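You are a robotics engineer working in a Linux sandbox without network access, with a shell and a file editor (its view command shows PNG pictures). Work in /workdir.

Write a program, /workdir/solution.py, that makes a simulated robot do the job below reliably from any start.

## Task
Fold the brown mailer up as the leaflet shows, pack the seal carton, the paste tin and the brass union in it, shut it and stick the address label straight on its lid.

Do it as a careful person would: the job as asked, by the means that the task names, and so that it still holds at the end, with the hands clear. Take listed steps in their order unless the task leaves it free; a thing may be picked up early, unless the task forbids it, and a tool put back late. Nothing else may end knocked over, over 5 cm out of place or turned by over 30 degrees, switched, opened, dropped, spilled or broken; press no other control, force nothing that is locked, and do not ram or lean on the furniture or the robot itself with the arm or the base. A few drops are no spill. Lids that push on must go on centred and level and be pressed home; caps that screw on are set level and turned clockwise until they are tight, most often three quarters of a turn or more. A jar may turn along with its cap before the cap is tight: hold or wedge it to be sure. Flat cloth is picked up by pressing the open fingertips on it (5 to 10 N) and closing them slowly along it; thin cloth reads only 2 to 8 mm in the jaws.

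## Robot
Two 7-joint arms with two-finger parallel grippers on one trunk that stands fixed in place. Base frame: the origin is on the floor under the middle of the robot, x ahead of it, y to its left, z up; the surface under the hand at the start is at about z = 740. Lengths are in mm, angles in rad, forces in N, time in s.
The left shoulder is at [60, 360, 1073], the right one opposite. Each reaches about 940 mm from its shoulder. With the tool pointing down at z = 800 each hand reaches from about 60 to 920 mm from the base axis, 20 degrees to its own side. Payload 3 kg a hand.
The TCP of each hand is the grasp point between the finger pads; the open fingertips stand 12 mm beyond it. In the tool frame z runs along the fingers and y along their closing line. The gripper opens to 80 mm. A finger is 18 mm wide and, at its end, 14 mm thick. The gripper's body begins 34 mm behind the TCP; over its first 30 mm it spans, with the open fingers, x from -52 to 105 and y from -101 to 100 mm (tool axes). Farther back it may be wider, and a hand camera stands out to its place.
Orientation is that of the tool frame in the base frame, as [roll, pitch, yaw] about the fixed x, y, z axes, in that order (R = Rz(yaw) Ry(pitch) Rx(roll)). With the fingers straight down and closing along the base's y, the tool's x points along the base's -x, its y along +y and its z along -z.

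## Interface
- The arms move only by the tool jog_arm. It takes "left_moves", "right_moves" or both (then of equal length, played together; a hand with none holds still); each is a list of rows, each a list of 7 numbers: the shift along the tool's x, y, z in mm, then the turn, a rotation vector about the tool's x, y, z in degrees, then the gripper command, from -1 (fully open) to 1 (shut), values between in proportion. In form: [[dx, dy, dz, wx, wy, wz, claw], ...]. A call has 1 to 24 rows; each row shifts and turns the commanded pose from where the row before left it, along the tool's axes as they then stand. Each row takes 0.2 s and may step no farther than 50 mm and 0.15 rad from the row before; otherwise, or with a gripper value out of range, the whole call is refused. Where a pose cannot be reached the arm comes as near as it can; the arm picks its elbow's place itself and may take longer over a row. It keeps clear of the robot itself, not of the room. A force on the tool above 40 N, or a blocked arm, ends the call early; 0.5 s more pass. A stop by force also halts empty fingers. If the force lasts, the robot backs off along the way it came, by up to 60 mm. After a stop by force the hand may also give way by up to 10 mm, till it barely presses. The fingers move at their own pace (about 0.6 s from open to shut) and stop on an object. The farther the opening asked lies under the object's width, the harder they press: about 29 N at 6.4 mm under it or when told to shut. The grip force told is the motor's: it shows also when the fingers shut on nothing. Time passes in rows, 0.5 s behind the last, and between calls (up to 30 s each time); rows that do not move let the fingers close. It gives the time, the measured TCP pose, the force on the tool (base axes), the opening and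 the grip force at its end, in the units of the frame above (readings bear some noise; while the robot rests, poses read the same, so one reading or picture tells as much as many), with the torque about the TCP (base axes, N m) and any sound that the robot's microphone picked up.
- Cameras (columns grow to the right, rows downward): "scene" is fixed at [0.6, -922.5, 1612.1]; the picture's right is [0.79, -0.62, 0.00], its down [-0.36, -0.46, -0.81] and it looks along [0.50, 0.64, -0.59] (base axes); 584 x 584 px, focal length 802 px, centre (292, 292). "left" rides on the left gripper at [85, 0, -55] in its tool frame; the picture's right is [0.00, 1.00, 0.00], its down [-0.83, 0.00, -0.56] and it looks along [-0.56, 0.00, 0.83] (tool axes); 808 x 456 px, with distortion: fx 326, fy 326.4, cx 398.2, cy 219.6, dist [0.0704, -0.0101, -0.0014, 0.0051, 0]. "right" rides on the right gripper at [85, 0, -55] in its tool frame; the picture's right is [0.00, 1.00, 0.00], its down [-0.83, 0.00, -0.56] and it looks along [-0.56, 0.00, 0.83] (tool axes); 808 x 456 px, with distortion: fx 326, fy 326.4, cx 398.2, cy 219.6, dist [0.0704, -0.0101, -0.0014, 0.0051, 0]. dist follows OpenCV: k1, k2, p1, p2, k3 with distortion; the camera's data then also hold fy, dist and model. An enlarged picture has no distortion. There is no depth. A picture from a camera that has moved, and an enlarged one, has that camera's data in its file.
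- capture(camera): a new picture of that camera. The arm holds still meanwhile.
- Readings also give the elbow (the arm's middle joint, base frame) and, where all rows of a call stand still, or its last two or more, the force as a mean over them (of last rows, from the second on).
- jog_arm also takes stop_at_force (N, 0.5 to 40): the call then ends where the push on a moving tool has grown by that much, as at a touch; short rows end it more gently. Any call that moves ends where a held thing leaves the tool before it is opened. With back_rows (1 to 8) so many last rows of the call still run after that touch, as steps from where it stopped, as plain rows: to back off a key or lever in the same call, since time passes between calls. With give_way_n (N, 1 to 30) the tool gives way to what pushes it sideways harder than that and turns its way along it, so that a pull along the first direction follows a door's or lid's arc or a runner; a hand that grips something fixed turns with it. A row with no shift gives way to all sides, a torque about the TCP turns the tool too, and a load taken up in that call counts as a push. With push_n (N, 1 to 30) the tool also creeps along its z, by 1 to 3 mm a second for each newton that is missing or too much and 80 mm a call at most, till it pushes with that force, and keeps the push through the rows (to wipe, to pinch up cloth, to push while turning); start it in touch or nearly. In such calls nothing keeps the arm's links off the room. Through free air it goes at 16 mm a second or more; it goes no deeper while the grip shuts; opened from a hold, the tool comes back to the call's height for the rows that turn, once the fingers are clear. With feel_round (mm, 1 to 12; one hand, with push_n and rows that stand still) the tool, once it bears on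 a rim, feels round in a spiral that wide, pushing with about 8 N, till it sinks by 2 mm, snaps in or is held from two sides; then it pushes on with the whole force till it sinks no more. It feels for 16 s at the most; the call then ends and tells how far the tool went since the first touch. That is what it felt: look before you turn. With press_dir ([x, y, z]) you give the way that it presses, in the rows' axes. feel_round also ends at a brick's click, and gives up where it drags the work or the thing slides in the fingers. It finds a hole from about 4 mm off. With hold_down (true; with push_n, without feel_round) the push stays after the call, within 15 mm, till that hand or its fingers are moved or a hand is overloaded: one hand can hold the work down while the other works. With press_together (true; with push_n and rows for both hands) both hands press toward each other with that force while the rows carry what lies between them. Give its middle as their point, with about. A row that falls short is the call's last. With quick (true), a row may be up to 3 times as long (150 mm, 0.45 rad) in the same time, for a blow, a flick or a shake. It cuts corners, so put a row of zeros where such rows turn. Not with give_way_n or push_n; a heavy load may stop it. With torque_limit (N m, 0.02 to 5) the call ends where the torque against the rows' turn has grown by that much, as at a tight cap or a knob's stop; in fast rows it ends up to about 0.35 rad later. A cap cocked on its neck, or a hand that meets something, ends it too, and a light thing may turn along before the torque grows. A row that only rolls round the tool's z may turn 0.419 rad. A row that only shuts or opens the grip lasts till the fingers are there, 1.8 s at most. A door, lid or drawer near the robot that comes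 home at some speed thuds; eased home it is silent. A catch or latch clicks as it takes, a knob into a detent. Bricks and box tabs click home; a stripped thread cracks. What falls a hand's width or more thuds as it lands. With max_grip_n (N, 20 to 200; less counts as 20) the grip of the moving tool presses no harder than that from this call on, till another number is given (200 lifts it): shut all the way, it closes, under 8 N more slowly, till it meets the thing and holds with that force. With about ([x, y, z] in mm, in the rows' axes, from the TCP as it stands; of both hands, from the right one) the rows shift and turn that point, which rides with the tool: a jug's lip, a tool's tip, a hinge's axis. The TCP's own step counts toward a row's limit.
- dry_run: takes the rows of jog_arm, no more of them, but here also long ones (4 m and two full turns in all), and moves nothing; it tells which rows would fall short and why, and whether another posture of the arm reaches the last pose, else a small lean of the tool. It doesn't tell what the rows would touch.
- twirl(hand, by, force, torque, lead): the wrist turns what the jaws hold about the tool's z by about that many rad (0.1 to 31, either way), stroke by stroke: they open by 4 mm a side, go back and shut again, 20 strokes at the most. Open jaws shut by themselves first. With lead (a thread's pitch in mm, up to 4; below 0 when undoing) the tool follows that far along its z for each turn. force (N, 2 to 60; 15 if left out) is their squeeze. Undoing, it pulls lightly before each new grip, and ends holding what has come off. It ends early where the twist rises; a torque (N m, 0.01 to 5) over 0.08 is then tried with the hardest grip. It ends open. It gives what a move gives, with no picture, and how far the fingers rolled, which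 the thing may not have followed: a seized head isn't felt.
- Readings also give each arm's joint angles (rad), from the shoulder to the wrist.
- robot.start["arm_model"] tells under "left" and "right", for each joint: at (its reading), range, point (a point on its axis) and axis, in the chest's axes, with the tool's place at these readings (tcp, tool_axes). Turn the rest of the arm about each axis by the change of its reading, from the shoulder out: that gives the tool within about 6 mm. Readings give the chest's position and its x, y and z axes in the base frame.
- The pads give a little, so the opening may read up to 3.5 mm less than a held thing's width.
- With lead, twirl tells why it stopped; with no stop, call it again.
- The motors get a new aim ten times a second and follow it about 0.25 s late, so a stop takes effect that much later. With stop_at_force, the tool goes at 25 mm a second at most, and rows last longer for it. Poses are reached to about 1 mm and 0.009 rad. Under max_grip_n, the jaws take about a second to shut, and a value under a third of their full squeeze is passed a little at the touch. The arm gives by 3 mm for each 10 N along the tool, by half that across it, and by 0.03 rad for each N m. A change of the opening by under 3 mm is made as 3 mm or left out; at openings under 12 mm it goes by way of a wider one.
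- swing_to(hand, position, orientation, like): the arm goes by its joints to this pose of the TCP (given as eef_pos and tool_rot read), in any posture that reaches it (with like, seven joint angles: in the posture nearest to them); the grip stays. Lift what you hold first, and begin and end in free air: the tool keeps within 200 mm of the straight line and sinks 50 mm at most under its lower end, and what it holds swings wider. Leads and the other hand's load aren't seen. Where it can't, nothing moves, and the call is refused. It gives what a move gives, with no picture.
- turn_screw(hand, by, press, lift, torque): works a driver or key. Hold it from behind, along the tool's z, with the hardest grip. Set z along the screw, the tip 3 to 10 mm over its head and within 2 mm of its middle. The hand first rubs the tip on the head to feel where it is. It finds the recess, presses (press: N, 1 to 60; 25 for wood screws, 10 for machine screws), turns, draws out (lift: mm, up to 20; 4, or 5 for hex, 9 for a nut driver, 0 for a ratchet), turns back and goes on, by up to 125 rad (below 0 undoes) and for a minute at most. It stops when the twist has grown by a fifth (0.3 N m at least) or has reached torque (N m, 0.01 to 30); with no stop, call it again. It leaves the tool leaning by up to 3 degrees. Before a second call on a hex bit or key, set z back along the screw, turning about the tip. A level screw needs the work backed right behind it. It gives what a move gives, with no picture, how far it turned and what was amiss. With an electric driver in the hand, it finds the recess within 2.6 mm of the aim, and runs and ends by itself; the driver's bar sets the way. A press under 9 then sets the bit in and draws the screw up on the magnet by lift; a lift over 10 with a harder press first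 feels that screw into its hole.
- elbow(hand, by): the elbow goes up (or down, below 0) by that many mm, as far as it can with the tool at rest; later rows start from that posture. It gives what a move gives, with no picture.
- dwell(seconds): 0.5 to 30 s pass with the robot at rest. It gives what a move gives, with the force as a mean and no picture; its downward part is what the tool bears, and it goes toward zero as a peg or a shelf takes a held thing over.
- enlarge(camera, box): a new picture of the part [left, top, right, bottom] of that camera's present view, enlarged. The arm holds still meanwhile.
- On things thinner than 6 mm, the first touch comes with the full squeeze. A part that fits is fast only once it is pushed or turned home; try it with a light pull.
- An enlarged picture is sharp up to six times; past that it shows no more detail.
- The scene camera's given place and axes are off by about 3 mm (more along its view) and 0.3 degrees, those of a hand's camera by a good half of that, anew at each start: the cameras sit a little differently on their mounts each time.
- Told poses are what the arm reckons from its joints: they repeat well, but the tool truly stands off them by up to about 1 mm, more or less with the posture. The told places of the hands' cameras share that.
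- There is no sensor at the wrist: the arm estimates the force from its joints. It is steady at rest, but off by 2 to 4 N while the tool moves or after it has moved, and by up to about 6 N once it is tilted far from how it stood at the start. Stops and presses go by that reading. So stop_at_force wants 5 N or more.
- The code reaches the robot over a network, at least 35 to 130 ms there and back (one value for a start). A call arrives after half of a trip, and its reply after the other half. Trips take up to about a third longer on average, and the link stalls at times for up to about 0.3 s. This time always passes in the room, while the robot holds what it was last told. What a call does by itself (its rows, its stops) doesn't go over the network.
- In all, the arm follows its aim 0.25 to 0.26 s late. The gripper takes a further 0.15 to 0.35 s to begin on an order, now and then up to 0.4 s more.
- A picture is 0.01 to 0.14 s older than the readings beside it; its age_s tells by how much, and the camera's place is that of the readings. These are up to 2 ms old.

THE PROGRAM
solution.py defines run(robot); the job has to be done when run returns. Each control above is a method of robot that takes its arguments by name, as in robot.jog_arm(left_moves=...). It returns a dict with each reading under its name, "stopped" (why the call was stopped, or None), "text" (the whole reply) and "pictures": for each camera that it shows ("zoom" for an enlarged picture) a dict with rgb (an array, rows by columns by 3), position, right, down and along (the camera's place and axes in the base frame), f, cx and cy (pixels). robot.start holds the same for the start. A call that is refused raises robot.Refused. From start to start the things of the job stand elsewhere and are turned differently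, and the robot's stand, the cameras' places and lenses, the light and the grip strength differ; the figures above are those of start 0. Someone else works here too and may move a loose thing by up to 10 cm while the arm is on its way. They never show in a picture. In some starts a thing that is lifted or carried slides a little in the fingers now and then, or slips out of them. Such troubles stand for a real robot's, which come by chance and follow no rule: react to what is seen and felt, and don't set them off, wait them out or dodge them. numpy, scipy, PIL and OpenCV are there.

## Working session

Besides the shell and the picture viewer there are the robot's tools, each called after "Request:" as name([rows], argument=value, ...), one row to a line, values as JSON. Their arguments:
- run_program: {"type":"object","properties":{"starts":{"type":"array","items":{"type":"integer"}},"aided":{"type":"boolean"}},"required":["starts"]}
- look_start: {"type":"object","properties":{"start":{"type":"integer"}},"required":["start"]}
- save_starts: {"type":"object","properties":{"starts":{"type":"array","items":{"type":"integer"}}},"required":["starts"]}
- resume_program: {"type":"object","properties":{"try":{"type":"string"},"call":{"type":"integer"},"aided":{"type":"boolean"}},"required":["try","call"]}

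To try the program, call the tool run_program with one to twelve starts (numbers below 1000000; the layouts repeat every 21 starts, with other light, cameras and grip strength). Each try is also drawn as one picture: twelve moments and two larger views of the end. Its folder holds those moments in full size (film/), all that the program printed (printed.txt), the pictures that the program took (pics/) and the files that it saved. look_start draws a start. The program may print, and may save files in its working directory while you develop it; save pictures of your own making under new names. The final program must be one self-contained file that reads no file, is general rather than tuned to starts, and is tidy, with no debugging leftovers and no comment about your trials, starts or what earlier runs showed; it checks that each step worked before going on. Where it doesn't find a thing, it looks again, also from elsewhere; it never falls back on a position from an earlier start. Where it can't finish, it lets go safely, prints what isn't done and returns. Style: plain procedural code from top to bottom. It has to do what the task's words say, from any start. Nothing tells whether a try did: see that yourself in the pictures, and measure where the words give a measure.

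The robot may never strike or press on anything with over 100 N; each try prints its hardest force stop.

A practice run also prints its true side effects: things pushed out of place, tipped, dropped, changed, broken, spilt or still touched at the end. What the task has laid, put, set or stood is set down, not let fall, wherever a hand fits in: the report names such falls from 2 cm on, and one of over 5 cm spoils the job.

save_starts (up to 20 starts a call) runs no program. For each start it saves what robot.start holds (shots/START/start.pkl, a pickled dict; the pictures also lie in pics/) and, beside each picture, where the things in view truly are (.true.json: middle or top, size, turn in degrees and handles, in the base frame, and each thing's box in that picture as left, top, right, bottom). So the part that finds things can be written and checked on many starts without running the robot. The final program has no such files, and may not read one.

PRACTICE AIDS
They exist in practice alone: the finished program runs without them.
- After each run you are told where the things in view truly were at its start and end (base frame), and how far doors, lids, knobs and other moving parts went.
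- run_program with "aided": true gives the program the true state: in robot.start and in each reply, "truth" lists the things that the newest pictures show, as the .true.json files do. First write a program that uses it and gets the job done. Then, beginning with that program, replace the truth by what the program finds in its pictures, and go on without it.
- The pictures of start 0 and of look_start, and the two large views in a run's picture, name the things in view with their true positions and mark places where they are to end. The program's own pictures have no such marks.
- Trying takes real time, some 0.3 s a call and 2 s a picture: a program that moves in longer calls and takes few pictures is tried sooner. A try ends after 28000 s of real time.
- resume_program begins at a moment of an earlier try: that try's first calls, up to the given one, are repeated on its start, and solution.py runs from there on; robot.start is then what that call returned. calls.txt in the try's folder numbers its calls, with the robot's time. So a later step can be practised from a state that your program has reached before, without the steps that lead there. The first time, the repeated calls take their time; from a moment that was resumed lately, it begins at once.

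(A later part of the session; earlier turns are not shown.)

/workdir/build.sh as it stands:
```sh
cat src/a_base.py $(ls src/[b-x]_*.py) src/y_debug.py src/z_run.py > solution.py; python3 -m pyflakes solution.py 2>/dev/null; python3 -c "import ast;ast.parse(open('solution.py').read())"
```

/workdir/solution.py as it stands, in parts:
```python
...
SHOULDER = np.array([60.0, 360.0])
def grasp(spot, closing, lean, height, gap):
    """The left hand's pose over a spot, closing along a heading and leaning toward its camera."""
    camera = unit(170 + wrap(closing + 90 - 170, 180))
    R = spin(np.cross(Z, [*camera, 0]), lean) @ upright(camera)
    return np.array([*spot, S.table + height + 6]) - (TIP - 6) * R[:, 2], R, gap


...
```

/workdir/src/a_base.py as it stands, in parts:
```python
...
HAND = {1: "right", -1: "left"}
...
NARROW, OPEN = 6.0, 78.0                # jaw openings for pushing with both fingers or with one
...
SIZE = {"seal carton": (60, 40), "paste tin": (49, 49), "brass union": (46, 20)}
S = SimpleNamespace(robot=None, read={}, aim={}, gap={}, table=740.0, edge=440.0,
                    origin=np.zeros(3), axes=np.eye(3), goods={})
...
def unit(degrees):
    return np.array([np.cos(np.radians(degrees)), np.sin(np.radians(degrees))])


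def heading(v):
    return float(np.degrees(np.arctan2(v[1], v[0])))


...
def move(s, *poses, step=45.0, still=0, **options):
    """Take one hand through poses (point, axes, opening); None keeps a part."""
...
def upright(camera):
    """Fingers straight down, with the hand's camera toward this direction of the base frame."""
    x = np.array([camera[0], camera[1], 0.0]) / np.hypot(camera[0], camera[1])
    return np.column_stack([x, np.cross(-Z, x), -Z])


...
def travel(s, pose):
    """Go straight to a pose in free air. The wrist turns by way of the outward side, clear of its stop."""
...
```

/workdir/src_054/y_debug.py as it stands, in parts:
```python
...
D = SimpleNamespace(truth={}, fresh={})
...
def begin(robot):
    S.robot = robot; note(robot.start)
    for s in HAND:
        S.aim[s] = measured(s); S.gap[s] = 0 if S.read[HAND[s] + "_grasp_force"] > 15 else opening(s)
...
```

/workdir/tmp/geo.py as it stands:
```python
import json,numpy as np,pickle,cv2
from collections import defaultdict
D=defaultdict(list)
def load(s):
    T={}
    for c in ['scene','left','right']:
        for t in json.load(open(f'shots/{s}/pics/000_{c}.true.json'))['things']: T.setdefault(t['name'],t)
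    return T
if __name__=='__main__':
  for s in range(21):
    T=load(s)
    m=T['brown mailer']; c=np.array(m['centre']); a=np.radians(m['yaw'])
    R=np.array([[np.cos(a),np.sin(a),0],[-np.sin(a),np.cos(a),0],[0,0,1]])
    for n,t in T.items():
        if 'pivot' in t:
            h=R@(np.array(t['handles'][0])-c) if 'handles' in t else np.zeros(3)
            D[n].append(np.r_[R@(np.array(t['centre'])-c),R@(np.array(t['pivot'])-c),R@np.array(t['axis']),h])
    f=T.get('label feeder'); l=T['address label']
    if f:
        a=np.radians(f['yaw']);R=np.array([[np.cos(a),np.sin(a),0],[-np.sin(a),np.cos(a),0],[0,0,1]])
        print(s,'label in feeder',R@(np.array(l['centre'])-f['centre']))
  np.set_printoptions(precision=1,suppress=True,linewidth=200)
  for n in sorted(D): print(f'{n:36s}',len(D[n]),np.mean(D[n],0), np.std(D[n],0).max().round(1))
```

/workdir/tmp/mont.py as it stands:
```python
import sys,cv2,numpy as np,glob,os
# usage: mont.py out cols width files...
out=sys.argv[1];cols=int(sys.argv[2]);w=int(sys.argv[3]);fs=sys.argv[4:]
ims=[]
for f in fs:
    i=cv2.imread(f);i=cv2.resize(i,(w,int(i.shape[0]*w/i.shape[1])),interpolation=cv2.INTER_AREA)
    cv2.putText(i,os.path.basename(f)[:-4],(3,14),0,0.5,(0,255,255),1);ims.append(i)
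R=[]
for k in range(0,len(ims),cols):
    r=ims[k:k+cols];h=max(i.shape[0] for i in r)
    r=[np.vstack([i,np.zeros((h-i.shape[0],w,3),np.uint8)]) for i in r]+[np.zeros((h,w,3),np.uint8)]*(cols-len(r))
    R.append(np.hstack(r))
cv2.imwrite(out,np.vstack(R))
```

```bash
cd /workdir; python3 tmp/mont.py tmp/a.png 6 300 $(for s in 0 1 2 3 4 5 6 7 8 9 10 11 12 13 14 15 16 17 18 19 20; do echo shots/$s/pics/000_scene.png; done); python3 - <<'E'
import sys; sys.path.insert(0,'tmp')
from geo import load
import pickle, numpy as np
for s in range(24):
    T=load(s); st=pickle.load(open(f'shots/{s}/start.pkl','rb'))
    m=T['brown mailer']
    out=f"{s:2d} M {np.round(m['centre'][:2])} {m['yaw']:.0f} "
    for n in ('seal carton','paste tin','brass union','address label'):
        if n in T: out+=f"| {n[:5]} {np.round(T[n]['centre'][:2])} {T[n]['yaw']:.0f}"
    out+=f" L{np.round(st['left_eef_pos'])} R{np.round(st['right_eef_pos'])}"
    print(out)
print(list(load(0).keys()))
E
```

```text
 0 M [615.  38.] 151 | seal  [514. 244.] -179| paste [788. 240.] -9| brass [579. 282.] -79| addre [ 790. -362.] -81 L[ 603.  295. 1056.] R[ 611. -212.  980.]
 1 M [624.  -5.] 130 | seal  [830. 342.] -101| paste [818. 235.] 87| brass [522. 363.] 30| addre [ 656. -317.] -103 L[ 439.  275. 1062.] R[ 500. -126. 1035.]
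 2 M [644. -85.] 10 | seal  [621. 336.] 55| paste [796. 202.] 48| brass [553. 252.] 114| addre [ 634. -366.] -63 L[ 604.  317. 1035.] R[ 495. -143. 1011.]
 3 M [544.  76.] -105 | seal  [654. 337.] -101| paste [854. 174.] -145| brass [805. 246.] 155| addre [ 738. -307.] -84 L[553. 327. 989.] R[ 508. -156. 1026.]
 4 M [558. -22.] -59 | seal  [591. 224.] -173| paste [848. 158.] 78| brass [697. 221.] 59| addre [ 741. -365.] -54 L[ 524.  196. 1023.] R[ 602. -165. 1064.]
 5 M [568.  37.] -88 | seal  [861. 227.] 61| paste [662. 410.] -124| brass [528. 280.] 19| addre [ 795. -230.] -116 L[ 467.  294. 1003.] R[ 637. -183.  995.]
 6 M [571.  86.] 153 | seal  [722. 277.] 9| paste [542. 326.] -125| brass [726. 365.] -136| addre [ 741. -244.] -89 L[ 514.  357. 1054.] R[ 408.  -42. 1049.]
 7 M [628. 177.] -85 | seal  [867. 460.] -19| paste [779. 384.] -100| brass [673. 457.] -19| addre [ 736. -248.] -106 L[265. 726. 985.] R[484. -39. 978.]
 8 M [638. -94.] -121 | seal  [700. 271.] 43| paste [815. 213.] -7| brass [708. 135.] -10| addre [ 595. -380.] -71 L[ 630.  267. 1002.] R[ 522. -234. 1058.]
 9 M [595.  60.] 150 | seal  [759. 226.] 19| paste [865.  26.] 10| brass [829. 189.] -86| addre [ 689. -318.] -56 L[ 584.  257. 1009.] R[ 495. -164. 1036.]
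10 M [561.  15.] -114 | seal  [654. 296.] 70| paste [814. 349.] -37| brass [809. 215.] -70| addre [ 630. -331.] -109 L[ 501.  255. 1007.] R[ 547. -170. 1017.]
11 M [538.  94.] -86 | seal  [580. 430.] -68| paste [858. 345.] 110| brass [614. 277.] -109| addre [ 760. -157.] -71 L[ 466.  301. 1012.] R[ 594. -132. 1069.]
12 M [ 631. -132.] 96 | seal  [495. 158.] 77| paste [661. 274.] -25| brass [754. 260.] -170| addre [ 735. -439.] -68 L[ 560.  195. 1001.] R[ 516. -232. 1041.]
13 M [652.  29.] 91 | seal  [810. 275.] -60| paste [509. 318.] 117| brass [890. 224.] -159| addre [ 566. -267.] -85 L[ 548.  370. 1017.] R[ 619. -170. 1048.]
14 M [542.  -2.] -94 | seal  [866. 254.] -20| paste [820. 133.] -14| brass [622. 185.] -97| addre [ 736. -372.] -71 L[ 518.  249. 1014.] R[ 559. -240. 1056.]
15 M [652. -99.] -1 | seal  [858. 158.] 73| paste [510. 237.] 138| brass [712. 218.] 166| addre [ 592. -377.] -62 L[ 588.  210. 1067.] R[ 594. -215. 1065.]
16 M [594. -58.] 79 | seal  [735. 274.] -177| paste [915. 228.] -104| brass [623. 350.] 54| addre [ 636. -330.] -114 L[ 533.  282. 1067.] R[ 636. -263. 1030.]
17 M [591. 129.] -108 | seal  [753. 340.] 112| paste [834. 309.] -58| brass [673. 473.] 173| addre [ 809. -101.] -84 L[ 516.  388. 1046.] R[483. -38. 988.]
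18 M [580. -98.] -85 | seal  [827. 259.] 171| paste [876.  86.] -126| brass [797. 135.] -3| addre [ 776. -385.] -104 L[ 588.  276. 1053.] R[ 553. -282.  984.]
19 M [598. -63.] -81 | seal  [650. 234.] -175| paste [785. 165.] 140| brass [723. 255.] -55| addre [ 727. -305.] -92 L[ 539.  215. 1077.] R[ 533. -260. 1082.]
20 M [628.  85.] 152 | seal  [824. 215.] 177| paste [721. 334.] -74| brass [708. 478.] 25| addre [ 604. -299.] -69 L[303. 702. 980.] R[ 480.  -67. 1036.]
21 M [615.  38.] 151 | seal  [514. 244.] -179| paste [788. 240.] -9| brass [579. 282.] -79| addre [ 790. -362.] -81 L[ 488.  247. 1074.] R[511. -97. 996.]
22 M [624.  -5.] 130 | seal  [830. 342.] -101| paste [818. 235.] 87| brass [522. 363.] 30| addre [ 656. -317.] -103 L[ 604.  348. 1036.] R[ 491. -164. 1003.]
23 M [644. -85.] 10 | seal  [621. 336.] 55| paste [796. 202.] 48| brass [552. 252.] 114| addre [ 634. -366.] -63 L[ 598.  345. 1003.] R[ 492. -231.  977.]
['brown mailer', 'seal carton', 'brown mailer inside', 'paste tin', 'brass union', 'address label', 'brown mailer left lid wing', 'brown mailer tuck flap', 'brown mailer lid', 'brown mailer left back ear', 'brown mailer back wall', 'brown mailer left outer wall', 'brown mailer left wall top', 'brown mailer right lid wing', 'brown mailer left inner wall', 'label feeder']
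```

View /workdir/tmp/a.png

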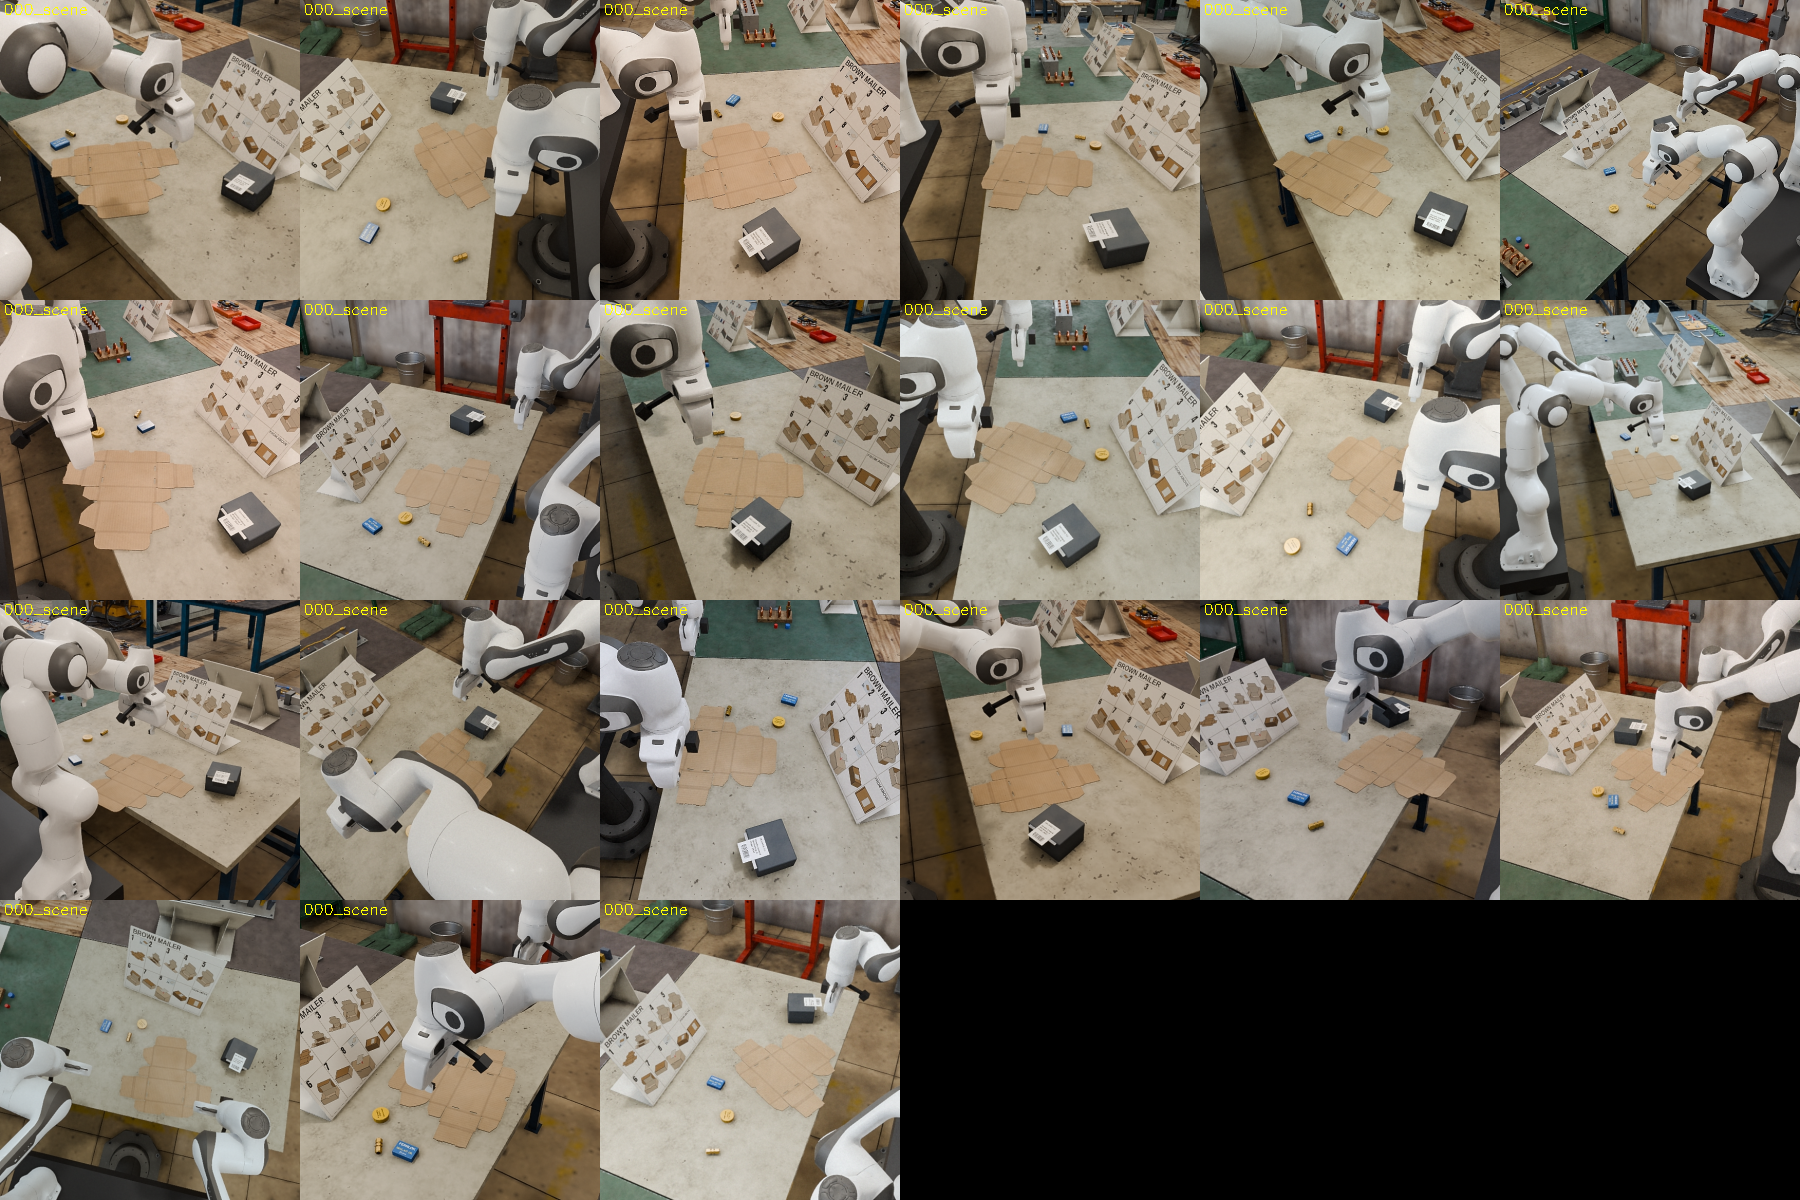

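```bash
cd /workdir; df -h . | tail -1; du -sh runs; python3 - <<'E'
import sys; sys.path.insert(0,'tmp')
from geo import load
for s in range(24):
    T=load(s); print(s, T['brown mailer']['foot_top_z'], T['brown mailer']['size'], T['seal carton']['size'], T['paste tin']['size'], T['brass union']['size'], T['address label']['size'], T['address label']['centre'][2], T.get('label feeder',{}).get('size'), [n for n in T if 'mailer' not in n][4:])
E
cat >> src/y_debug.py <<'E'
import pickle
_look = look
def look(s):
    real = S.robot
    class Tap:
        def capture(self, camera):
            r = real.capture(camera=camera); D.k = getattr(D, "k", 0) + 1
            P = dict(r["pictures"][camera]); P["rgb"] = cv2.imencode(".png", np.ascontiguousarray(P["rgb"]))[1]
            pickle.dump((s, {**r, "pictures": {camera: P}, "all": dict(D.truth), "edge": S.edge, "origin": S.origin, "axes": S.axes}), open("v%03d.pkl" % D.k, "wb"))
            return r
    S.robot = Tap()
    try: return _look(s)
    finally: S.robot = real
E
cat > src/z_run.py <<'E'
def run(robot):
    begin(robot); S.edge = 520
    for s in HAND:
        travel(s, (np.array([470, 60 - s * 210, 1050]), upright((-1, 0)), OPEN)); move(s, still=2)
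    for s in HAND: look(s)
    for s in HAND:
        travel(s, (np.array([680, 40 - s * 260, 990]), upright((-1, 0)), OPEN)); move(s, still=2)
    for s in HAND: look(s)
    m = D.truth["brown mailer"]; c = np.array(m["centre"][:2]) + 45 * unit(m["yaw"] + 90)
    for s in HAND:
        travel(s, (np.array([c[0], c[1] - s * 190, 1020]), upright((0, -s)), OPEN)); move(s, still=2)
    for s in HAND: look(s)
    travel(1, (np.array([550, -250, 1020]), upright((-1, 0)), OPEN))
    for n in SIZE:
        spot = np.array(D.truth[n]["centre"][:2]); away = heading(spot - SHOULDER)
        lean = np.clip((np.linalg.norm(spot - SHOULDER) - 770) / 3.5, 0, 26)
        travel(-1, grasp(spot, away + 90, lean, 70, OPEN)); move(-1, still=2); look(-1)
    f = D.truth["address label"]; a = f["yaw"] + 90
    travel(1, (np.array([*(f["centre"][:2] - 30 * unit(a)), 930]), upright(-unit(a)), OPEN)); move(1, still=2); look(1)
E
sh build.sh
```

```text
/dev/vda        252G  2.2G   80G   3% /
617M	runs
0 [740.0, 743.0] [186.0, 107.0, 3.0] [60.0, 40.0, 17.0] [49.0, 49.0, 17.0] [46.0, 20.0, 17.0] [54.0, 74.0, 0.0] 815.0 [120.0, 118.0, 75.0] ['label feeder']
1 [740.0, 743.0] [186.0, 107.0, 3.0] [60.0, 40.0, 17.0] [49.0, 49.0, 17.0] [46.0, 20.0, 17.0] [54.0, 74.0, 0.0] 815.0 None []
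2 [740.0, 743.0] [186.0, 107.0, 3.0] [60.0, 40.0, 17.0] [49.0, 49.0, 17.0] [46.0, 20.0, 17.0] [54.0, 74.0, 0.0] 815.0 [120.0, 118.0, 75.0] ['label feeder']
3 [740.0, 743.0] [186.0, 107.0, 3.0] [60.0, 40.0, 17.0] [49.0, 49.0, 17.0] [46.0, 20.0, 17.0] [54.0, 74.0, 0.0] 815.0 None []
4 [740.0, 743.0] [186.0, 107.0, 3.0] [60.0, 40.0, 17.0] [49.0, 49.0, 17.0] [46.0, 20.0, 17.0] [54.0, 74.0, 0.0] 815.0 None []
5 [740.0, 743.0] [186.0, 107.0, 3.0] [60.0, 40.0, 17.0] [49.0, 49.0, 17.0] [46.0, 20.0, 17.0] [54.0, 74.0, 0.0] 815.0 [120.0, 118.0, 75.0] ['label feeder']
6 [740.0, 743.0] [186.0, 107.0, 3.0] [60.0, 40.0, 17.0] [49.0, 49.0, 17.0] [46.0, 20.0, 17.0] [54.0, 74.0, 0.0] 815.0 None []
7 [740.0, 743.0] [186.0, 107.0, 3.0] [60.0, 40.0, 17.0] [49.0, 49.0, 17.0] [46.0, 20.0, 17.0] [54.0, 74.0, 0.0] 815.0 [120.0, 118.0, 75.0] ['label feeder']
8 [740.0, 743.0] [186.0, 107.0, 3.0] [60.0, 40.0, 17.0] [49.0, 49.0, 17.0] [46.0, 20.0, 17.0] [54.0, 74.0, 0.0] 815.0 [120.0, 118.0, 75.0] ['label feeder']
9 [740.0, 743.0] [186.0, 107.0, 3.0] [60.0, 40.0, 17.0] [49.0, 49.0, 17.0] [46.0, 20.0, 17.0] [54.0, 74.0, 0.0] 815.0 None []
10 [740.0, 743.0] [186.0, 107.0, 3.0] [60.0, 40.0, 17.0] [49.0, 49.0, 17.0] [46.0, 20.0, 17.0] [54.0, 74.0, 0.0] 815.0 None []
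11 [740.0, 743.0] [186.0, 107.0, 3.0] [60.0, 40.0, 17.0] [49.0, 49.0, 17.0] [46.0, 20.0, 17.0] [54.0, 74.0, 0.0] 815.0 None []
12 [740.0, 743.0] [186.0, 107.0, 3.0] [60.0, 40.0, 17.0] [49.0, 49.0, 17.0] [46.0, 20.0, 17.0] [54.0, 74.0, 0.0] 815.0 None []
13 [740.0, 743.0] [186.0, 107.0, 3.0] [60.0, 40.0, 17.0] [49.0, 49.0, 17.0] [46.0, 20.0, 17.0] [54.0, 74.0, 0.0] 815.0 [120.0, 118.0, 75.0] ['label feeder']
14 [740.0, 743.0] [186.0, 107.0, 3.0] [60.0, 40.0, 17.0] [49.0, 49.0, 17.0] [46.0, 20.0, 17.0] [54.0, 74.0, 0.0] 815.0 None []
15 [740.0, 743.0] [186.0, 107.0, 3.0] [60.0, 40.0, 17.0] [49.0, 49.0, 17.0] [46.0, 20.0, 17.0] [54.0, 74.0, 0.0] 815.0 [120.0, 118.0, 75.0] ['label feeder']
16 [740.0, 743.0] [186.0, 107.0, 3.0] [60.0, 40.0, 17.0] [49.0, 49.0, 17.0] [46.0, 20.0, 17.0] [54.0, 74.0, 0.0] 815.0 [120.0, 118.0, 75.0] ['label feeder']
17 [740.0, 743.0] [186.0, 107.0, 3.0] [60.0, 40.0, 17.0] [49.0, 49.0, 17.0] [46.0, 20.0, 17.0] [54.0, 74.0, 0.0] 815.0 None []
18 [740.0, 743.0] [186.0, 107.0, 3.0] [60.0, 40.0, 17.0] [49.0, 49.0, 17.0] [46.0, 20.0, 17.0] [54.0, 74.0, 0.0] 815.0 [120.0, 118.0, 75.0] ['label feeder']
19 [740.0, 743.0] [186.0, 107.0, 3.0] [60.0, 40.0, 17.0] [49.0, 49.0, 17.0] [46.0, 20.0, 17.0] [54.0, 74.0, 0.0] 815.0 None []
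20 [740.0, 743.0] [186.0, 107.0, 3.0] [60.0, 40.0, 17.0] [49.0, 49.0, 17.0] [46.0, 20.0, 17.0] [54.0, 74.0, 0.0] 815.0 [120.0, 118.0, 75.0] ['label feeder']
21 [740.0, 743.0] [186.0, 107.0, 3.0] [60.0, 40.0, 17.0] [49.0, 49.0, 17.0] [46.0, 20.0, 17.0] [54.0, 74.0, 0.0] 815.0 None []
22 [740.0, 743.0] [186.0, 107.0, 3.0] [60.0, 40.0, 17.0] [49.0, 49.0, 17.0] [46.0, 20.0, 17.0] [54.0, 74.0, 0.0] 815.0 [120.0, 118.0, 75.0] ['label feeder']
23 [740.0, 743.0] [186.0, 107.0, 3.0] [60.0, 40.0, 17.0] [49.0, 49.0, 17.0] [46.0, 20.0, 17.0] [54.0, 74.0, 0.0] 815.0 [120.0, 118.0, 75.0] ['label feeder']
```

Request:
run_program(starts=[21,22,23,27,28,30,33,34,36,37,38,41], aided=true)

```text
start 21: the program ran to its end; ended at 33 s after 31 calls; force stops 0; side effects: none; picture: runs/055_start21/film.png
truly, at the start (base frame, mm): brown mailer middle [615.0, 38.0, 741.0], turned 151.0 degrees; seal carton middle [514.0, 244.0, 748.0], turned -179.0 degrees; brown mailer inside top [613.0, 34.0, 743.0], turned 151.0 degrees; paste tin middle [788.0, 240.0, 748.0], turned -9.0 degrees; brass union middle [579.0, 282.0, 748.0], turned -79.0 degrees; address label middle [790.0, -362.0, 815.0], turned -81.0 degrees; brown mailer lid middle [535.0, -105.0, 741.0], turned to -0.0 degrees (shut 90.0, open 0.0); brown mailer tuck flap middle [498.0, -173.0, 741.0], turned to -0.0 degrees (shut 90.0, open 0.0); brown mailer right lid wing middle [445.0, -55.0, 741.0], turned to 0.0 degrees (shut 90.0, open 0.0); brown mailer back wall middle [574.0, -34.0, 741.0], turned to -0.0 degrees (shut 90.0, open 0.0); brown mailer right back ear middle [476.0, 22.0, 741.0], turned to 0.0 degrees (shut 90.0, open 0.0); brown mailer left lid wing middle [625.0, -156.0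, 741.0], turned to 0.0 degrees (shut 90.0, open 0.0); brown mailer left back ear middle [674.0, -88.0, 741.0], turned to 0.0 degrees (shut 90.0, open 0.0); brown mailer right outer wall middle [508.0, 97.0, 741.0], turned to -0.0 degrees (shut 90.0, open 0.0); brown mailer right wall top middle [479.0, 113.0, 741.0], turned to 0.0 degrees (shut 90.0, open 0.0); brown mailer left outer wall middle [722.0, -22.0, 741.0], turned to -0.0 degrees (shut 90.0, open 0.0)
truly, at the end (base frame, mm): brown mailer middle [615.0, 38.0, 741.0], turned 151.0 degrees; seal carton middle [514.0, 244.0, 748.0], turned -179.0 degrees; brown mailer inside top [613.0, 34.0, 743.0], turned 151.0 degrees; paste tin middle [788.0, 240.0, 748.0], turned -9.0 degrees; brass union middle [579.0, 282.0, 748.0], turned -79.0 degrees; address label middle [790.0, -362.0, 815.0], turned -81.0 degrees; brown mailer right front ear middle [555.0, 164.0, 741.0], turned to -0.0 degrees (shut 90.0, open 0.0); label feeder middle [835.0, -355.0, 777.0], turned -81.0 degrees; brown mailer front wall middle [655.0, 110.0, 741.0], turned to 0.0 degrees (shut 90.0, open 0.0); brown mailer right wall top middle [479.0, 113.0, 741.0], turned to 0.0 degrees (shut 90.0, open 0.0); brown mailer right outer wall middle [508.0, 97.0, 741.0], turned to -0.0 degrees (shut 90.0, open 0.0); brown mailer right inner wall middle [452.0, 129.0, 741.0], turned to 0.0 degrees (shut 90.0, open 0.0); brown mailer right back ear middle [476.0, 22.0, 741.0], turned to 0.0 degrees (shut 90.0, open 0.0); brown mailer left front ear middle [753.0, 54.0, 741.0], turned to -0.0 degrees (shut 90.0, open 0.0); brown mailer left lid wing middle [625.0, -156.0, 741.0], turned to 0.0 degrees (shut 90.0, open 0.0); brown mailer back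 wall middle [574.0, -34.0, 741.0], turned to -0.0 degrees (shut 90.0, open 0.0)
truly, parts that move: brown mailer lid turns from 90 (shut) to 0 (open) degrees: -0 at the start, -0 to -0 on the way, -0 at the end; brown mailer tuck flap turns from 90 (shut) to 0 (open) degrees: -0 at the start, -0 to -0 on the way, -0 at the end; brown mailer right lid wing turns from 90 (shut) to 0 (open) degrees: 0 at the start, 0 to 0 on the way, 0 at the end; brown mailer back wall turns from 90 (shut) to 0 (open) degrees: -0 at the start, -0 to -0 on the way, -0 at the end; brown mailer right back ear turns from 90 (shut) to 0 (open) degrees: 0 at the start, 0 to 0 on the way, 0 at the end; brown mailer left lid wing turns from 90 (shut) to 0 (open) degrees: 0 at the start, 0 to 0 on the way, 0 at the end; brown mailer left back ear turns from 90 (shut) to 0 (open) degrees: 0 at the start, 0 to 0 on the way, 0 at the end; brown mailer right outer wall turns from 90 (shut) to 0 (open) degrees: -0 at the start, -0 to -0 on the way, -0 at the end

start 22: the program ran to its end; ended at 36 s after 31 calls; force stops 0; side effects: none; picture: runs/055_start22/film.png
truly, at the start (base frame, mm): brown mailer middle [624.0, -5.0, 741.0], turned 130.0 degrees; seal carton middle [830.0, 342.0, 748.0], turned -101.0 degrees; brown mailer inside top [621.0, -8.0, 743.0], turned 130.0 degrees; paste tin middle [818.0, 235.0, 748.0], turned 87.0 degrees; brass union middle [522.0, 363.0, 748.0], turned 30.0 degrees; address label middle [656.0, -317.0, 815.0], turned -103.0 degrees; brown mailer tuck flap middle [439.0, -159.0, 741.0], turned to -0.0 degrees (shut 90.0, open 0.0); brown mailer lid middle [498.0, -110.0, 741.0], turned to -0.0 degrees (shut 90.0, open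 0.0); brown mailer left lid wing middle [564.0, -190.0, 741.0], turned to 0.0 degrees (shut 90.0, open 0.0); brown mailer back wall middle [560.0, -58.0, 741.0], turned to -0.0 degrees (shut 90.0, open 0.0); brown mailer left back ear middle [634.0, -144.0, 741.0], turned to 0.0 degrees (shut 90.0, open 0.0); brown mailer right lid wing middle [432.0, -31.0, 741.0], turned to 0.0 degrees (shut 90.0, open 0.0); brown mailer right back ear middle [489.0, 30.0, 741.0], turned to 0.0 degrees (shut 90.0, open 0.0); brown mailer left outer wall middle [702.0, -100.0, 741.0], turned to -0.0 degrees (shut 90.0, open 0.0); label feeder middle [701.0, -327.0, 777.0], turned -103.0 degrees; brown mailer left wall top middle [723.0, -125.0, 741.0], turned to 0.0 degrees (shut 90.0, open 0.0)
truly, at the end (base frame, mm): brown mailer middle [624.0, -5.0, 741.0], turned 130.0 degrees; seal carton middle [830.0, 342.0, 748.0], turned -101.0 degrees; paste tin middle [818.0, 235.0, 748.0], turned 87.0 degrees; brass union middle [522.0, 363.0, 748.0], turned 30.0 degrees; address label middle [656.0, -317.0, 815.0], turned -103.0 degrees; label feeder middle [701.0, -327.0, 777.0], turned -103.0 degrees; brown mailer left lid wing middle [564.0, -190.0, 741.0], turned to 0.0 degrees (shut 90.0, open 0.0); brown mailer right inner wall middle [505.0, 138.0, 741.0], turned to 0.0 degrees (shut 90.0, open 0.0); brown mailer left back ear middle [634.0, -144.0, 741.0], turned to 0.0 degrees (shut 90.0, open 0.0); brown mailer right front ear middle [614.0, 134.0, 741.0], turned to -0.0 degrees (shut 90.0, open 0.0); brown mailer right wall top middle [525.0, 114.0, 741.0], turned to 0.0 degrees (shut 90.0, open 0.0); brown mailer left inner wall middle [743.0, -149.0, 741.0], turned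 to 0.0 degrees (shut 90.0, open 0.0); brown mailer left wall top middle [723.0, -125.0, 741.0], turned to 0.0 degrees (shut 90.0, open 0.0); brown mailer right outer wall middle [546.0, 89.0, 741.0], turned to -0.0 degrees (shut 90.0, open 0.0); brown mailer left outer wall middle [702.0, -100.0, 741.0], turned to -0.0 degrees (shut 90.0, open 0.0); brown mailer lid middle [498.0, -110.0, 741.0], turned to -0.0 degrees (shut 90.0, open 0.0)
truly, parts that move: brown mailer tuck flap turns from 90 (shut) to 0 (open) degrees: -0 at the start, -0 to -0 on the way, -0 at the end; brown mailer lid turns from 90 (shut) to 0 (open) degrees: -0 at the start, -0 to -0 on the way, -0 at the end; brown mailer left lid wing turns from 90 (shut) to 0 (open) degrees: 0 at the start, 0 to 0 on the way, 0 at the end; brown mailer back wall turns from 90 (shut) to 0 (open) degrees: -0 at the start, -0 to -0 on the way, -0 at the end; brown mailer left back ear turns from 90 (shut) to 0 (open) degrees: 0 at the start, 0 to 0 on the way, 0 at the end; brown mailer right lid wing turns from 90 (shut) to 0 (open) degrees: 0 at the start, 0 to 0 on the way, 0 at the end; brown mailer right back ear turns from 90 (shut) to 0 (open) degrees: 0 at the start, 0 to 0 on the way, 0 at the end; brown mailer left outer wall turns from 90 (shut) to 0 (open) degrees: -0 at the start, -0 to -0 on the way, -0 at the end

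start 23: the program ran to its end; ended at 36 s after 31 calls; force stops 0; side effects: none; picture: runs/055_start23/film.png
truly, at the start (base frame, mm): brown mailer middle [644.0, -85.0, 741.0], turned 10.0 degrees; seal carton middle [621.0, 336.0, 748.0], turned 55.0 degrees; brown mailer inside top [644.0, -81.0, 743.0], turned 10.0 degrees; paste tin middle [796.0, 202.0, 748.0], turned 48.0 degrees; brass union middle [552.0, 252.0, 748.0], turned 114.0 degrees; address label middle [634.0, -366.0, 815.0], turned -63.0 degrees; brown mailer left front ear middle [547.0, -185.0, 741.0], turned to -0.0 degrees (shut 90.0, open 0.0); brown mailer left inner wall middle [461.0, -118.0, 741.0], turned to 0.0 degrees (shut 90.0, open 0.0); brown mailer left wall top middle [492.0, -112.0, 741.0], turned to 0.0 degrees (shut 90.0, open 0.0); brown mailer left outer wall middle [524.0, -107.0, 741.0], turned to -0.0 degrees (shut 90.0, open 0.0); label feeder middle [675.0, -345.0, 777.0], turned -63.0 degrees; brown mailer front wall middle [659.0, -166.0, 741.0], turned to 0.0 degrees (shut 90.0, open 0.0); brown mailer left back ear middle [518.0, -25.0, 741.0], turned to 0.0 degrees (shut 90.0, open 0.0); brown mailer tuck flap middle [601.0, 152.0, 741.0], turned to -0.0 degrees (shut 90.0, open 0.0); brown mailer back wall middle [630.0, -4.0, 741.0], turned to -0.0 degrees (shut 90.0, open 0.0); brown mailer left lid wing middle [514.0, 58.0, 741.0], turned to 0.0 degrees (shut 90.0, open 0.0)
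truly, at the end (base frame, mm): brown mailer middle [644.0, -85.0, 741.0], turned 10.0 degrees; seal carton middle [621.0, 336.0, 748.0], turned 55.0 degrees; brown mailer inside top [644.0, -81.0, 743.0], turned 10.0 degrees; paste tin middle [796.0, 202.0, 748.0], turned 48.0 degrees; brass union middle [552.0, 252.0, 748.0], turned 114.0 degrees; address label middle [634.0, -366.0, 815.0], turned -63.0 degrees; brown mailer tuck flap middle [601.0, 152.0, 741.0], turned to -0.0 degrees (shut 90.0, open 0.0); label feeder middle [675.0, -345.0, 777.0], turned -63.0 degrees; brown mailer lid middle [615.0, 76.0, 741.0], turned to -0.0 degrees (shut 90.0, open 0.0); brown mailer left lid wing middle [514.0, 58.0, 741.0], turned to 0.0 degrees (shut 90.0, open 0.0); brown mailer right lid wing middle [717.0, 95.0, 741.0], turned to 0.0 degrees (shut 90.0, open 0.0); brown mailer left front ear middle [547.0, -185.0, 741.0], turned to -0.0 degrees (shut 90.0, open 0.0); brown mailer back wall middle [630.0, -4.0, 741.0], turned to -0.0 degrees (shut 90.0, open 0.0); brown mailer front wall middle [659.0, -166.0, 741.0], turned to 0.0 degrees (shut 90.0, open 0.0); brown mailer left back ear middle [518.0, -25.0, 741.0], turned to 0.0 degrees (shut 90.0, open 0.0); brown mailer right back ear middle [741.0, 15.0, 741.0], turned to 0.0 degrees (shut 90.0, open 0.0)
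truly, parts that move: brown mailer left front ear turns from 90 (shut) to 0 (open) degrees: -0 at the start, -0 to -0 on the way, -0 at the end; brown mailer left inner wall turns from 90 (shut) to 0 (open) degrees: 0 at the start, 0 to 0 on the way, 0 at the end; brown mailer left wall top turns from 90 (shut) to 0 (open) degrees: 0 at the start, 0 to 0 on the way, 0 at the end; brown mailer left outer wall turns from 90 (shut) to 0 (open) degrees: -0 at the start, -0 to -0 on the way, -0 at the end; brown mailer front wall turns from 90 (shut) to 0 (open) degrees: 0 at the start, 0 to 0 on the way, 0 at the end; brown mailer left back ear turns from 90 (shut) to 0 (open) degrees: 0 at the start, 0 to 0 on the way, 0 at the end; brown mailer tuck flap turns from 90 (shut) to 0 (open) degrees: -0 at the start, -0 to -0 on the way, -0 at the end; brown mailer back wall turns from 90 (shut) to 0 (open) degrees: -0 at the start, -0 to -0 on the way, -0 at the end

start 27: the program ran to its end; ended at 33 s after 31 calls; force stops 0; side effects: none; picture: runs/055_start27/film.png
truly, at the start (base frame, mm): brown mailer middle [571.0, 86.0, 741.0], turned 153.0 degrees; seal carton middle [722.0, 277.0, 748.0], turned 9.0 degrees; brown mailer inside top [569.0, 83.0, 743.0], turned 153.0 degrees; paste tin middle [542.0, 326.0, 748.0], turned -125.0 degrees; brass union middle [726.0, 365.0, 748.0], turned -136.0 degrees; address label middle [741.0, -244.0, 815.0], turned -89.0 degrees; brown mailer left lid wing middle [587.0, -107.0, 741.0], turned to 0.0 degrees (shut 90.0, open 0.0); brown mailer lid middle [496.0, -59.0, 741.0], turned to -0.0 degrees (shut 90.0, open 0.0); brown mailer tuck flap middle [460.0, -127.0, 741.0], turned to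 -0.0 degrees (shut 90.0, open 0.0); brown mailer left back ear middle [634.0, -38.0, 741.0], turned to 0.0 degrees (shut 90.0, open 0.0); brown mailer back wall middle [533.0, 13.0, 741.0], turned to -0.0 degrees (shut 90.0, open 0.0); brown mailer right lid wing middle [404.0, -12.0, 741.0], turned to 0.0 degrees (shut 90.0, open 0.0); brown mailer left outer wall middle [680.0, 30.0, 741.0], turned to -0.0 degrees (shut 90.0, open 0.0); brown mailer right inner wall middle [405.0, 172.0, 741.0], turned to -0.0 degrees (shut 90.0, open 0.0); brown mailer right front ear middle [507.0, 211.0, 741.0], turned to -0.0 degrees (shut 90.0, open 0.0); brown mailer left wall top middle [708.0, 15.0, 741.0], turned to 0.0 degrees (shut 90.0, open 0.0)
truly, at the end (base frame, mm): brown mailer middle [571.0, 86.0, 741.0], turned 153.0 degrees; seal carton middle [722.0, 277.0, 748.0], turned 9.0 degrees; paste tin middle [542.0, 326.0, 748.0], turned -125.0 degrees; brass union middle [726.0, 365.0, 748.0], turned -136.0 degrees; address label middle [741.0, -244.0, 815.0], turned -89.0 degrees; label feeder middle [787.0, -243.0, 777.0], turned -89.0 degrees; brown mailer front wall middle [609.0, 159.0, 741.0], turned to -0.0 degrees (shut 90.0, open 0.0); brown mailer left lid wing middle [587.0, -107.0, 741.0], turned to 0.0 degrees (shut 90.0, open 0.0); brown mailer left front ear middle [709.0, 106.0, 741.0], turned to -0.0 degrees (shut 90.0, open 0.0); brown mailer right front ear middle [507.0, 211.0, 741.0], turned to -0.0 degrees (shut 90.0, open 0.0); brown mailer left back ear middle [634.0, -38.0, 741.0], turned to 0.0 degrees (shut 90.0, open 0.0); brown mailer left inner wall middle [736.0, 1.0, 741.0], turned to 0.0 degrees (shut 90.0, open 0.0); brown mailer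 left wall top middle [708.0, 15.0, 741.0], turned to 0.0 degrees (shut 90.0, open 0.0); brown mailer left outer wall middle [680.0, 30.0, 741.0], turned to -0.0 degrees (shut 90.0, open 0.0); brown mailer tuck flap middle [460.0, -127.0, 741.0], turned to -0.0 degrees (shut 90.0, open 0.0); brown mailer lid middle [496.0, -59.0, 741.0], turned to -0.0 degrees (shut 90.0, open 0.0)
truly, parts that move: brown mailer left lid wing turns from 90 (shut) to 0 (open) degrees: 0 at the start, 0 to 0 on the way, 0 at the end; brown mailer lid turns from 90 (shut) to 0 (open) degrees: -0 at the start, -0 to -0 on the way, -0 at the end; brown mailer tuck flap turns from 90 (shut) to 0 (open) degrees: -0 at the start, -0 to -0 on the way, -0 at the end; brown mailer left back ear turns from 90 (shut) to 0 (open) degrees: 0 at the start, 0 to 0 on the way, 0 at the end; brown mailer back wall turns from 90 (shut) to 0 (open) degrees: -0 at the start, -0 to -0 on the way, -0 at the end; brown mailer right lid wing turns from 90 (shut) to 0 (open) degrees: 0 at the start, 0 to 0 on the way, 0 at the end; brown mailer left outer wall turns from 90 (shut) to 0 (open) degrees: -0 at the start, -0 to -0 on the way, -0 at the end; brown mailer right inner wall turns from 90 (shut) to 0 (open) degrees: -0 at the start, -0 to -0 on the way, -0 at the end

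start 28: the program ran to its end; ended at 38 s after 31 calls; force stops 0; side effects: none; picture: runs/055_start28/film.png
truly, at the start (base frame, mm): brown mailer middle [628.0, 177.0, 741.0], turned -86.0 degrees; seal carton middle [867.0, 460.0, 748.0], turned -19.0 degrees; brown mailer inside top [632.0, 177.0, 743.0], turned -86.0 degrees; paste tin middle [779.0, 384.0, 748.0], turned -100.0 degrees; brass union middle [673.0, 456.0, 748.0], turned -19.0 degrees; address label middle [736.0, -248.0, 815.0], turned -106.0 degrees; brown mailer right front ear middle [556.0, 57.0, 741.0], turned to -0.0 degrees (shut 90.0, open 0.0); brown mailer right inner wall middle [643.0, -9.0, 741.0], turned to 0.0 degrees (shut 90.0, open 0.0); brown mailer right wall top middle [641.0, 22.0, 741.0], turned to 0.0 degrees (shut 90.0, open 0.0); brown mailer right outer wall middle [638.0, 55.0, 741.0], turned to -0.0 degrees (shut 90.0, open 0.0); brown mailer front wall middle [546.0, 170.0, 741.0], turned to 0.0 degrees (shut 90.0, open 0.0); brown mailer left front ear middle [539.0, 283.0, 741.0], turned to -0.0 degrees (shut 90.0, open 0.0); brown mailer left inner wall middle [614.0, 363.0, 741.0], turned to 0.0 degrees (shut 90.0, open 0.0); brown mailer right back ear middle [718.0, 70.0, 741.0], turned to 0.0 degrees (shut 90.0, open 0.0); brown mailer left wall top middle [616.0, 331.0, 741.0], turned to 0.0 degrees (shut 90.0, open 0.0); brown mailer left outer wall middle [619.0, 299.0, 741.0], turned to -0.0 degrees (shut 90.0, open 0.0)
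truly, at the end (base frame, mm): brown mailer middle [628.0, 177.0, 741.0], turned -86.0 degrees; seal carton middle [867.0, 460.0, 748.0], turned -19.0 degrees; paste tin middle [779.0, 384.0, 748.0], turned -100.0 degrees; brass union middle [673.0, 456.0, 748.0], turned -19.0 degrees; address label middle [736.0, -248.0, 815.0], turned -106.0 degrees; brown mailer left inner wall middle [614.0, 363.0, 741.0], turned to 0.0 degrees (shut 90.0, open 0.0); brown mailer left wall top middle [616.0, 331.0, 741.0], turned to 0.0 degrees (shut 90.0, open 0.0); label feeder middle [780.0, -261.0, 777.0], turned -106.0 degrees; brown mailer left back ear middle [700.0, 296.0, 741.0], turned to 0.0 degrees (shut 90.0, open 0.0); brown mailer left outer wall middle [619.0, 299.0, 741.0], turned to -0.0 degrees (shut 90.0, open 0.0); brown mailer left lid wing middle [784.0, 293.0, 741.0], turned to 0.0 degrees (shut 90.0, open 0.0); brown mailer left front ear middle [539.0, 283.0, 741.0], turned to -0.0 degrees (shut 90.0, open 0.0); brown mailer back wall middle [711.0, 183.0, 741.0], turned to -0.0 degrees (shut 90.0, open 0.0); brown mailer lid middle [791.0, 190.0, 741.0], turned to -0.0 degrees (shut 90.0, open 0.0); brown mailer right inner wall middle [643.0, -9.0, 741.0], turned to 0.0 degrees (shut 90.0, open 0.0); brown mailer front wall middle [546.0, 170.0, 741.0], turned to 0.0 degrees (shut 90.0, open 0.0)
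truly, parts that move: brown mailer right front ear turns from 90 (shut) to 0 (open) degrees: -0 at the start, -0 to -0 on the way, -0 at the end; brown mailer right inner wall turns from 90 (shut) to 0 (open) degrees: 0 at the start, 0 to 0 on the way, 0 at the end; brown mailer right wall top turns from 90 (shut) to 0 (open) degrees: 0 at the start, 0 to 0 on the way, 0 at the end; brown mailer right outer wall turns from 90 (shut) to 0 (open) degrees: -0 at the start, -0 to -0 on the way, -0 at the end; brown mailer front wall turns from 90 (shut) to 0 (open) degrees: 0 at the start, 0 to 0 on the way, 0 at the end; brown mailer left front ear turns from 90 (shut) to 0 (open) degrees: -0 at the start, -0 to -0 on the way, -0 at the end; brown mailer left inner wall turns from 90 (shut) to 0 (open) degrees: 0 at the start, 0 to 0 on the way, 0 at the end; brown mailer right back ear turns from 90 (shut) to 0 (open) degrees: 0 at the start, 0 to 0 on the way, 0 at the end

start 30: the program ran to its end; ended at 36 s after 31 calls; force stops 0; side effects: none; picture: runs/055_start30/film.png
truly, at the start (base frame, mm): brown mailer middle [595.0, 60.0, 741.0], turned 150.0 degrees; seal carton middle [759.0, 226.0, 748.0], turned 19.0 degrees; brown mailer inside top [593.0, 57.0, 743.0], turned 150.0 degrees; paste tin middle [865.0, 26.0, 748.0], turned 10.0 degrees; brass union middle [829.0, 189.0, 748.0], turned -86.0 degrees; address label middle [689.0, -318.0, 815.0], turned -56.0 degrees; label feeder middle [727.0, -292.0, 777.0], turned -56.0 degrees; brown mailer left lid wing middle [604.0, -133.0, 741.0], turned to 0.0 degrees (shut 90.0, open 0.0); brown mailer tuck flap middle [477.0, -149.0, 741.0], turned to -0.0 degrees (shut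 90.0, open 0.0); brown mailer right front ear middle [537.0, 187.0, 741.0], turned to -0.0 degrees (shut 90.0, open 0.0); brown mailer left back ear middle [654.0, -66.0, 741.0], turned to 0.0 degrees (shut 90.0, open 0.0); brown mailer front wall middle [636.0, 132.0, 741.0], turned to 0.0 degrees (shut 90.0, open 0.0); brown mailer lid middle [515.0, -82.0, 741.0], turned to -0.0 degrees (shut 90.0, open 0.0); brown mailer right outer wall middle [489.0, 120.0, 741.0], turned to 0.0 degrees (shut 90.0, open 0.0); brown mailer right wall top middle [461.0, 136.0, 741.0], turned to -0.0 degrees (shut 90.0, open 0.0); brown mailer left inner wall middle [758.0, -32.0, 742.0], turned to 0.0 degrees (shut 90.0, open 0.0)
truly, at the end (base frame, mm): brown mailer middle [595.0, 60.0, 741.0], turned 150.0 degrees; seal carton middle [759.0, 226.0, 748.0], turned 19.0 degrees; brown mailer inside top [593.0, 57.0, 743.0], turned 150.0 degrees; paste tin middle [865.0, 26.0, 748.0], turned 10.0 degrees; brass union middle [829.0, 189.0, 748.0], turned -86.0 degrees; address label middle [689.0, -318.0, 815.0], turned -56.0 degrees; brown mailer left front ear middle [734.0, 75.0, 741.0], turned to 0.0 degrees (shut 90.0, open 0.0); label feeder middle [727.0, -292.0, 777.0], turned -56.0 degrees; brown mailer front wall middle [636.0, 132.0, 741.0], turned to 0.0 degrees (shut 90.0, open 0.0); brown mailer left wall top middle [730.0, -16.0, 742.0], turned to 0.0 degrees (shut 90.0, open 0.0); brown mailer left outer wall middle [702.0, 0.0, 742.0], turned to 0.0 degrees (shut 90.0, open 0.0); brown mailer left inner wall middle [758.0, -32.0, 742.0], turned to 0.0 degrees (shut 90.0, open 0.0); brown mailer left lid wing middle [604.0, -133.0, 741.0], turned to 0.0 degrees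 (shut 90.0, open 0.0); leaflet middle [1054.0, 9.0, 873.0], turned -78.0 degrees; brown mailer left back ear middle [654.0, -66.0, 741.0], turned to 0.0 degrees (shut 90.0, open 0.0); brown mailer tuck flap middle [477.0, -149.0, 741.0], turned to -0.0 degrees (shut 90.0, open 0.0)
truly, parts that move: brown mailer left lid wing turns from 90 (shut) to 0 (open) degrees: 0 at the start, 0 to 0 on the way, 0 at the end; brown mailer tuck flap turns from 90 (shut) to 0 (open) degrees: -0 at the start, -0 to -0 on the way, -0 at the end; brown mailer right front ear turns from 90 (shut) to 0 (open) degrees: -0 at the start, -0 to -0 on the way, -0 at the end; brown mailer left back ear turns from 90 (shut) to 0 (open) degrees: 0 at the start, 0 to 0 on the way, 0 at the end; brown mailer front wall turns from 90 (shut) to 0 (open) degrees: 0 at the start, 0 to 0 on the way, 0 at the end; brown mailer lid turns from 90 (shut) to 0 (open) degrees: -0 at the start, -0 to -0 on the way, -0 at the end; brown mailer right outer wall turns from 90 (shut) to 0 (open) degrees: 0 at the start, 0 to 0 on the way, 0 at the end; brown mailer right wall top turns from 90 (shut) to 0 (open) degrees: -0 at the start, -0 to -0 on the way, -0 at the end

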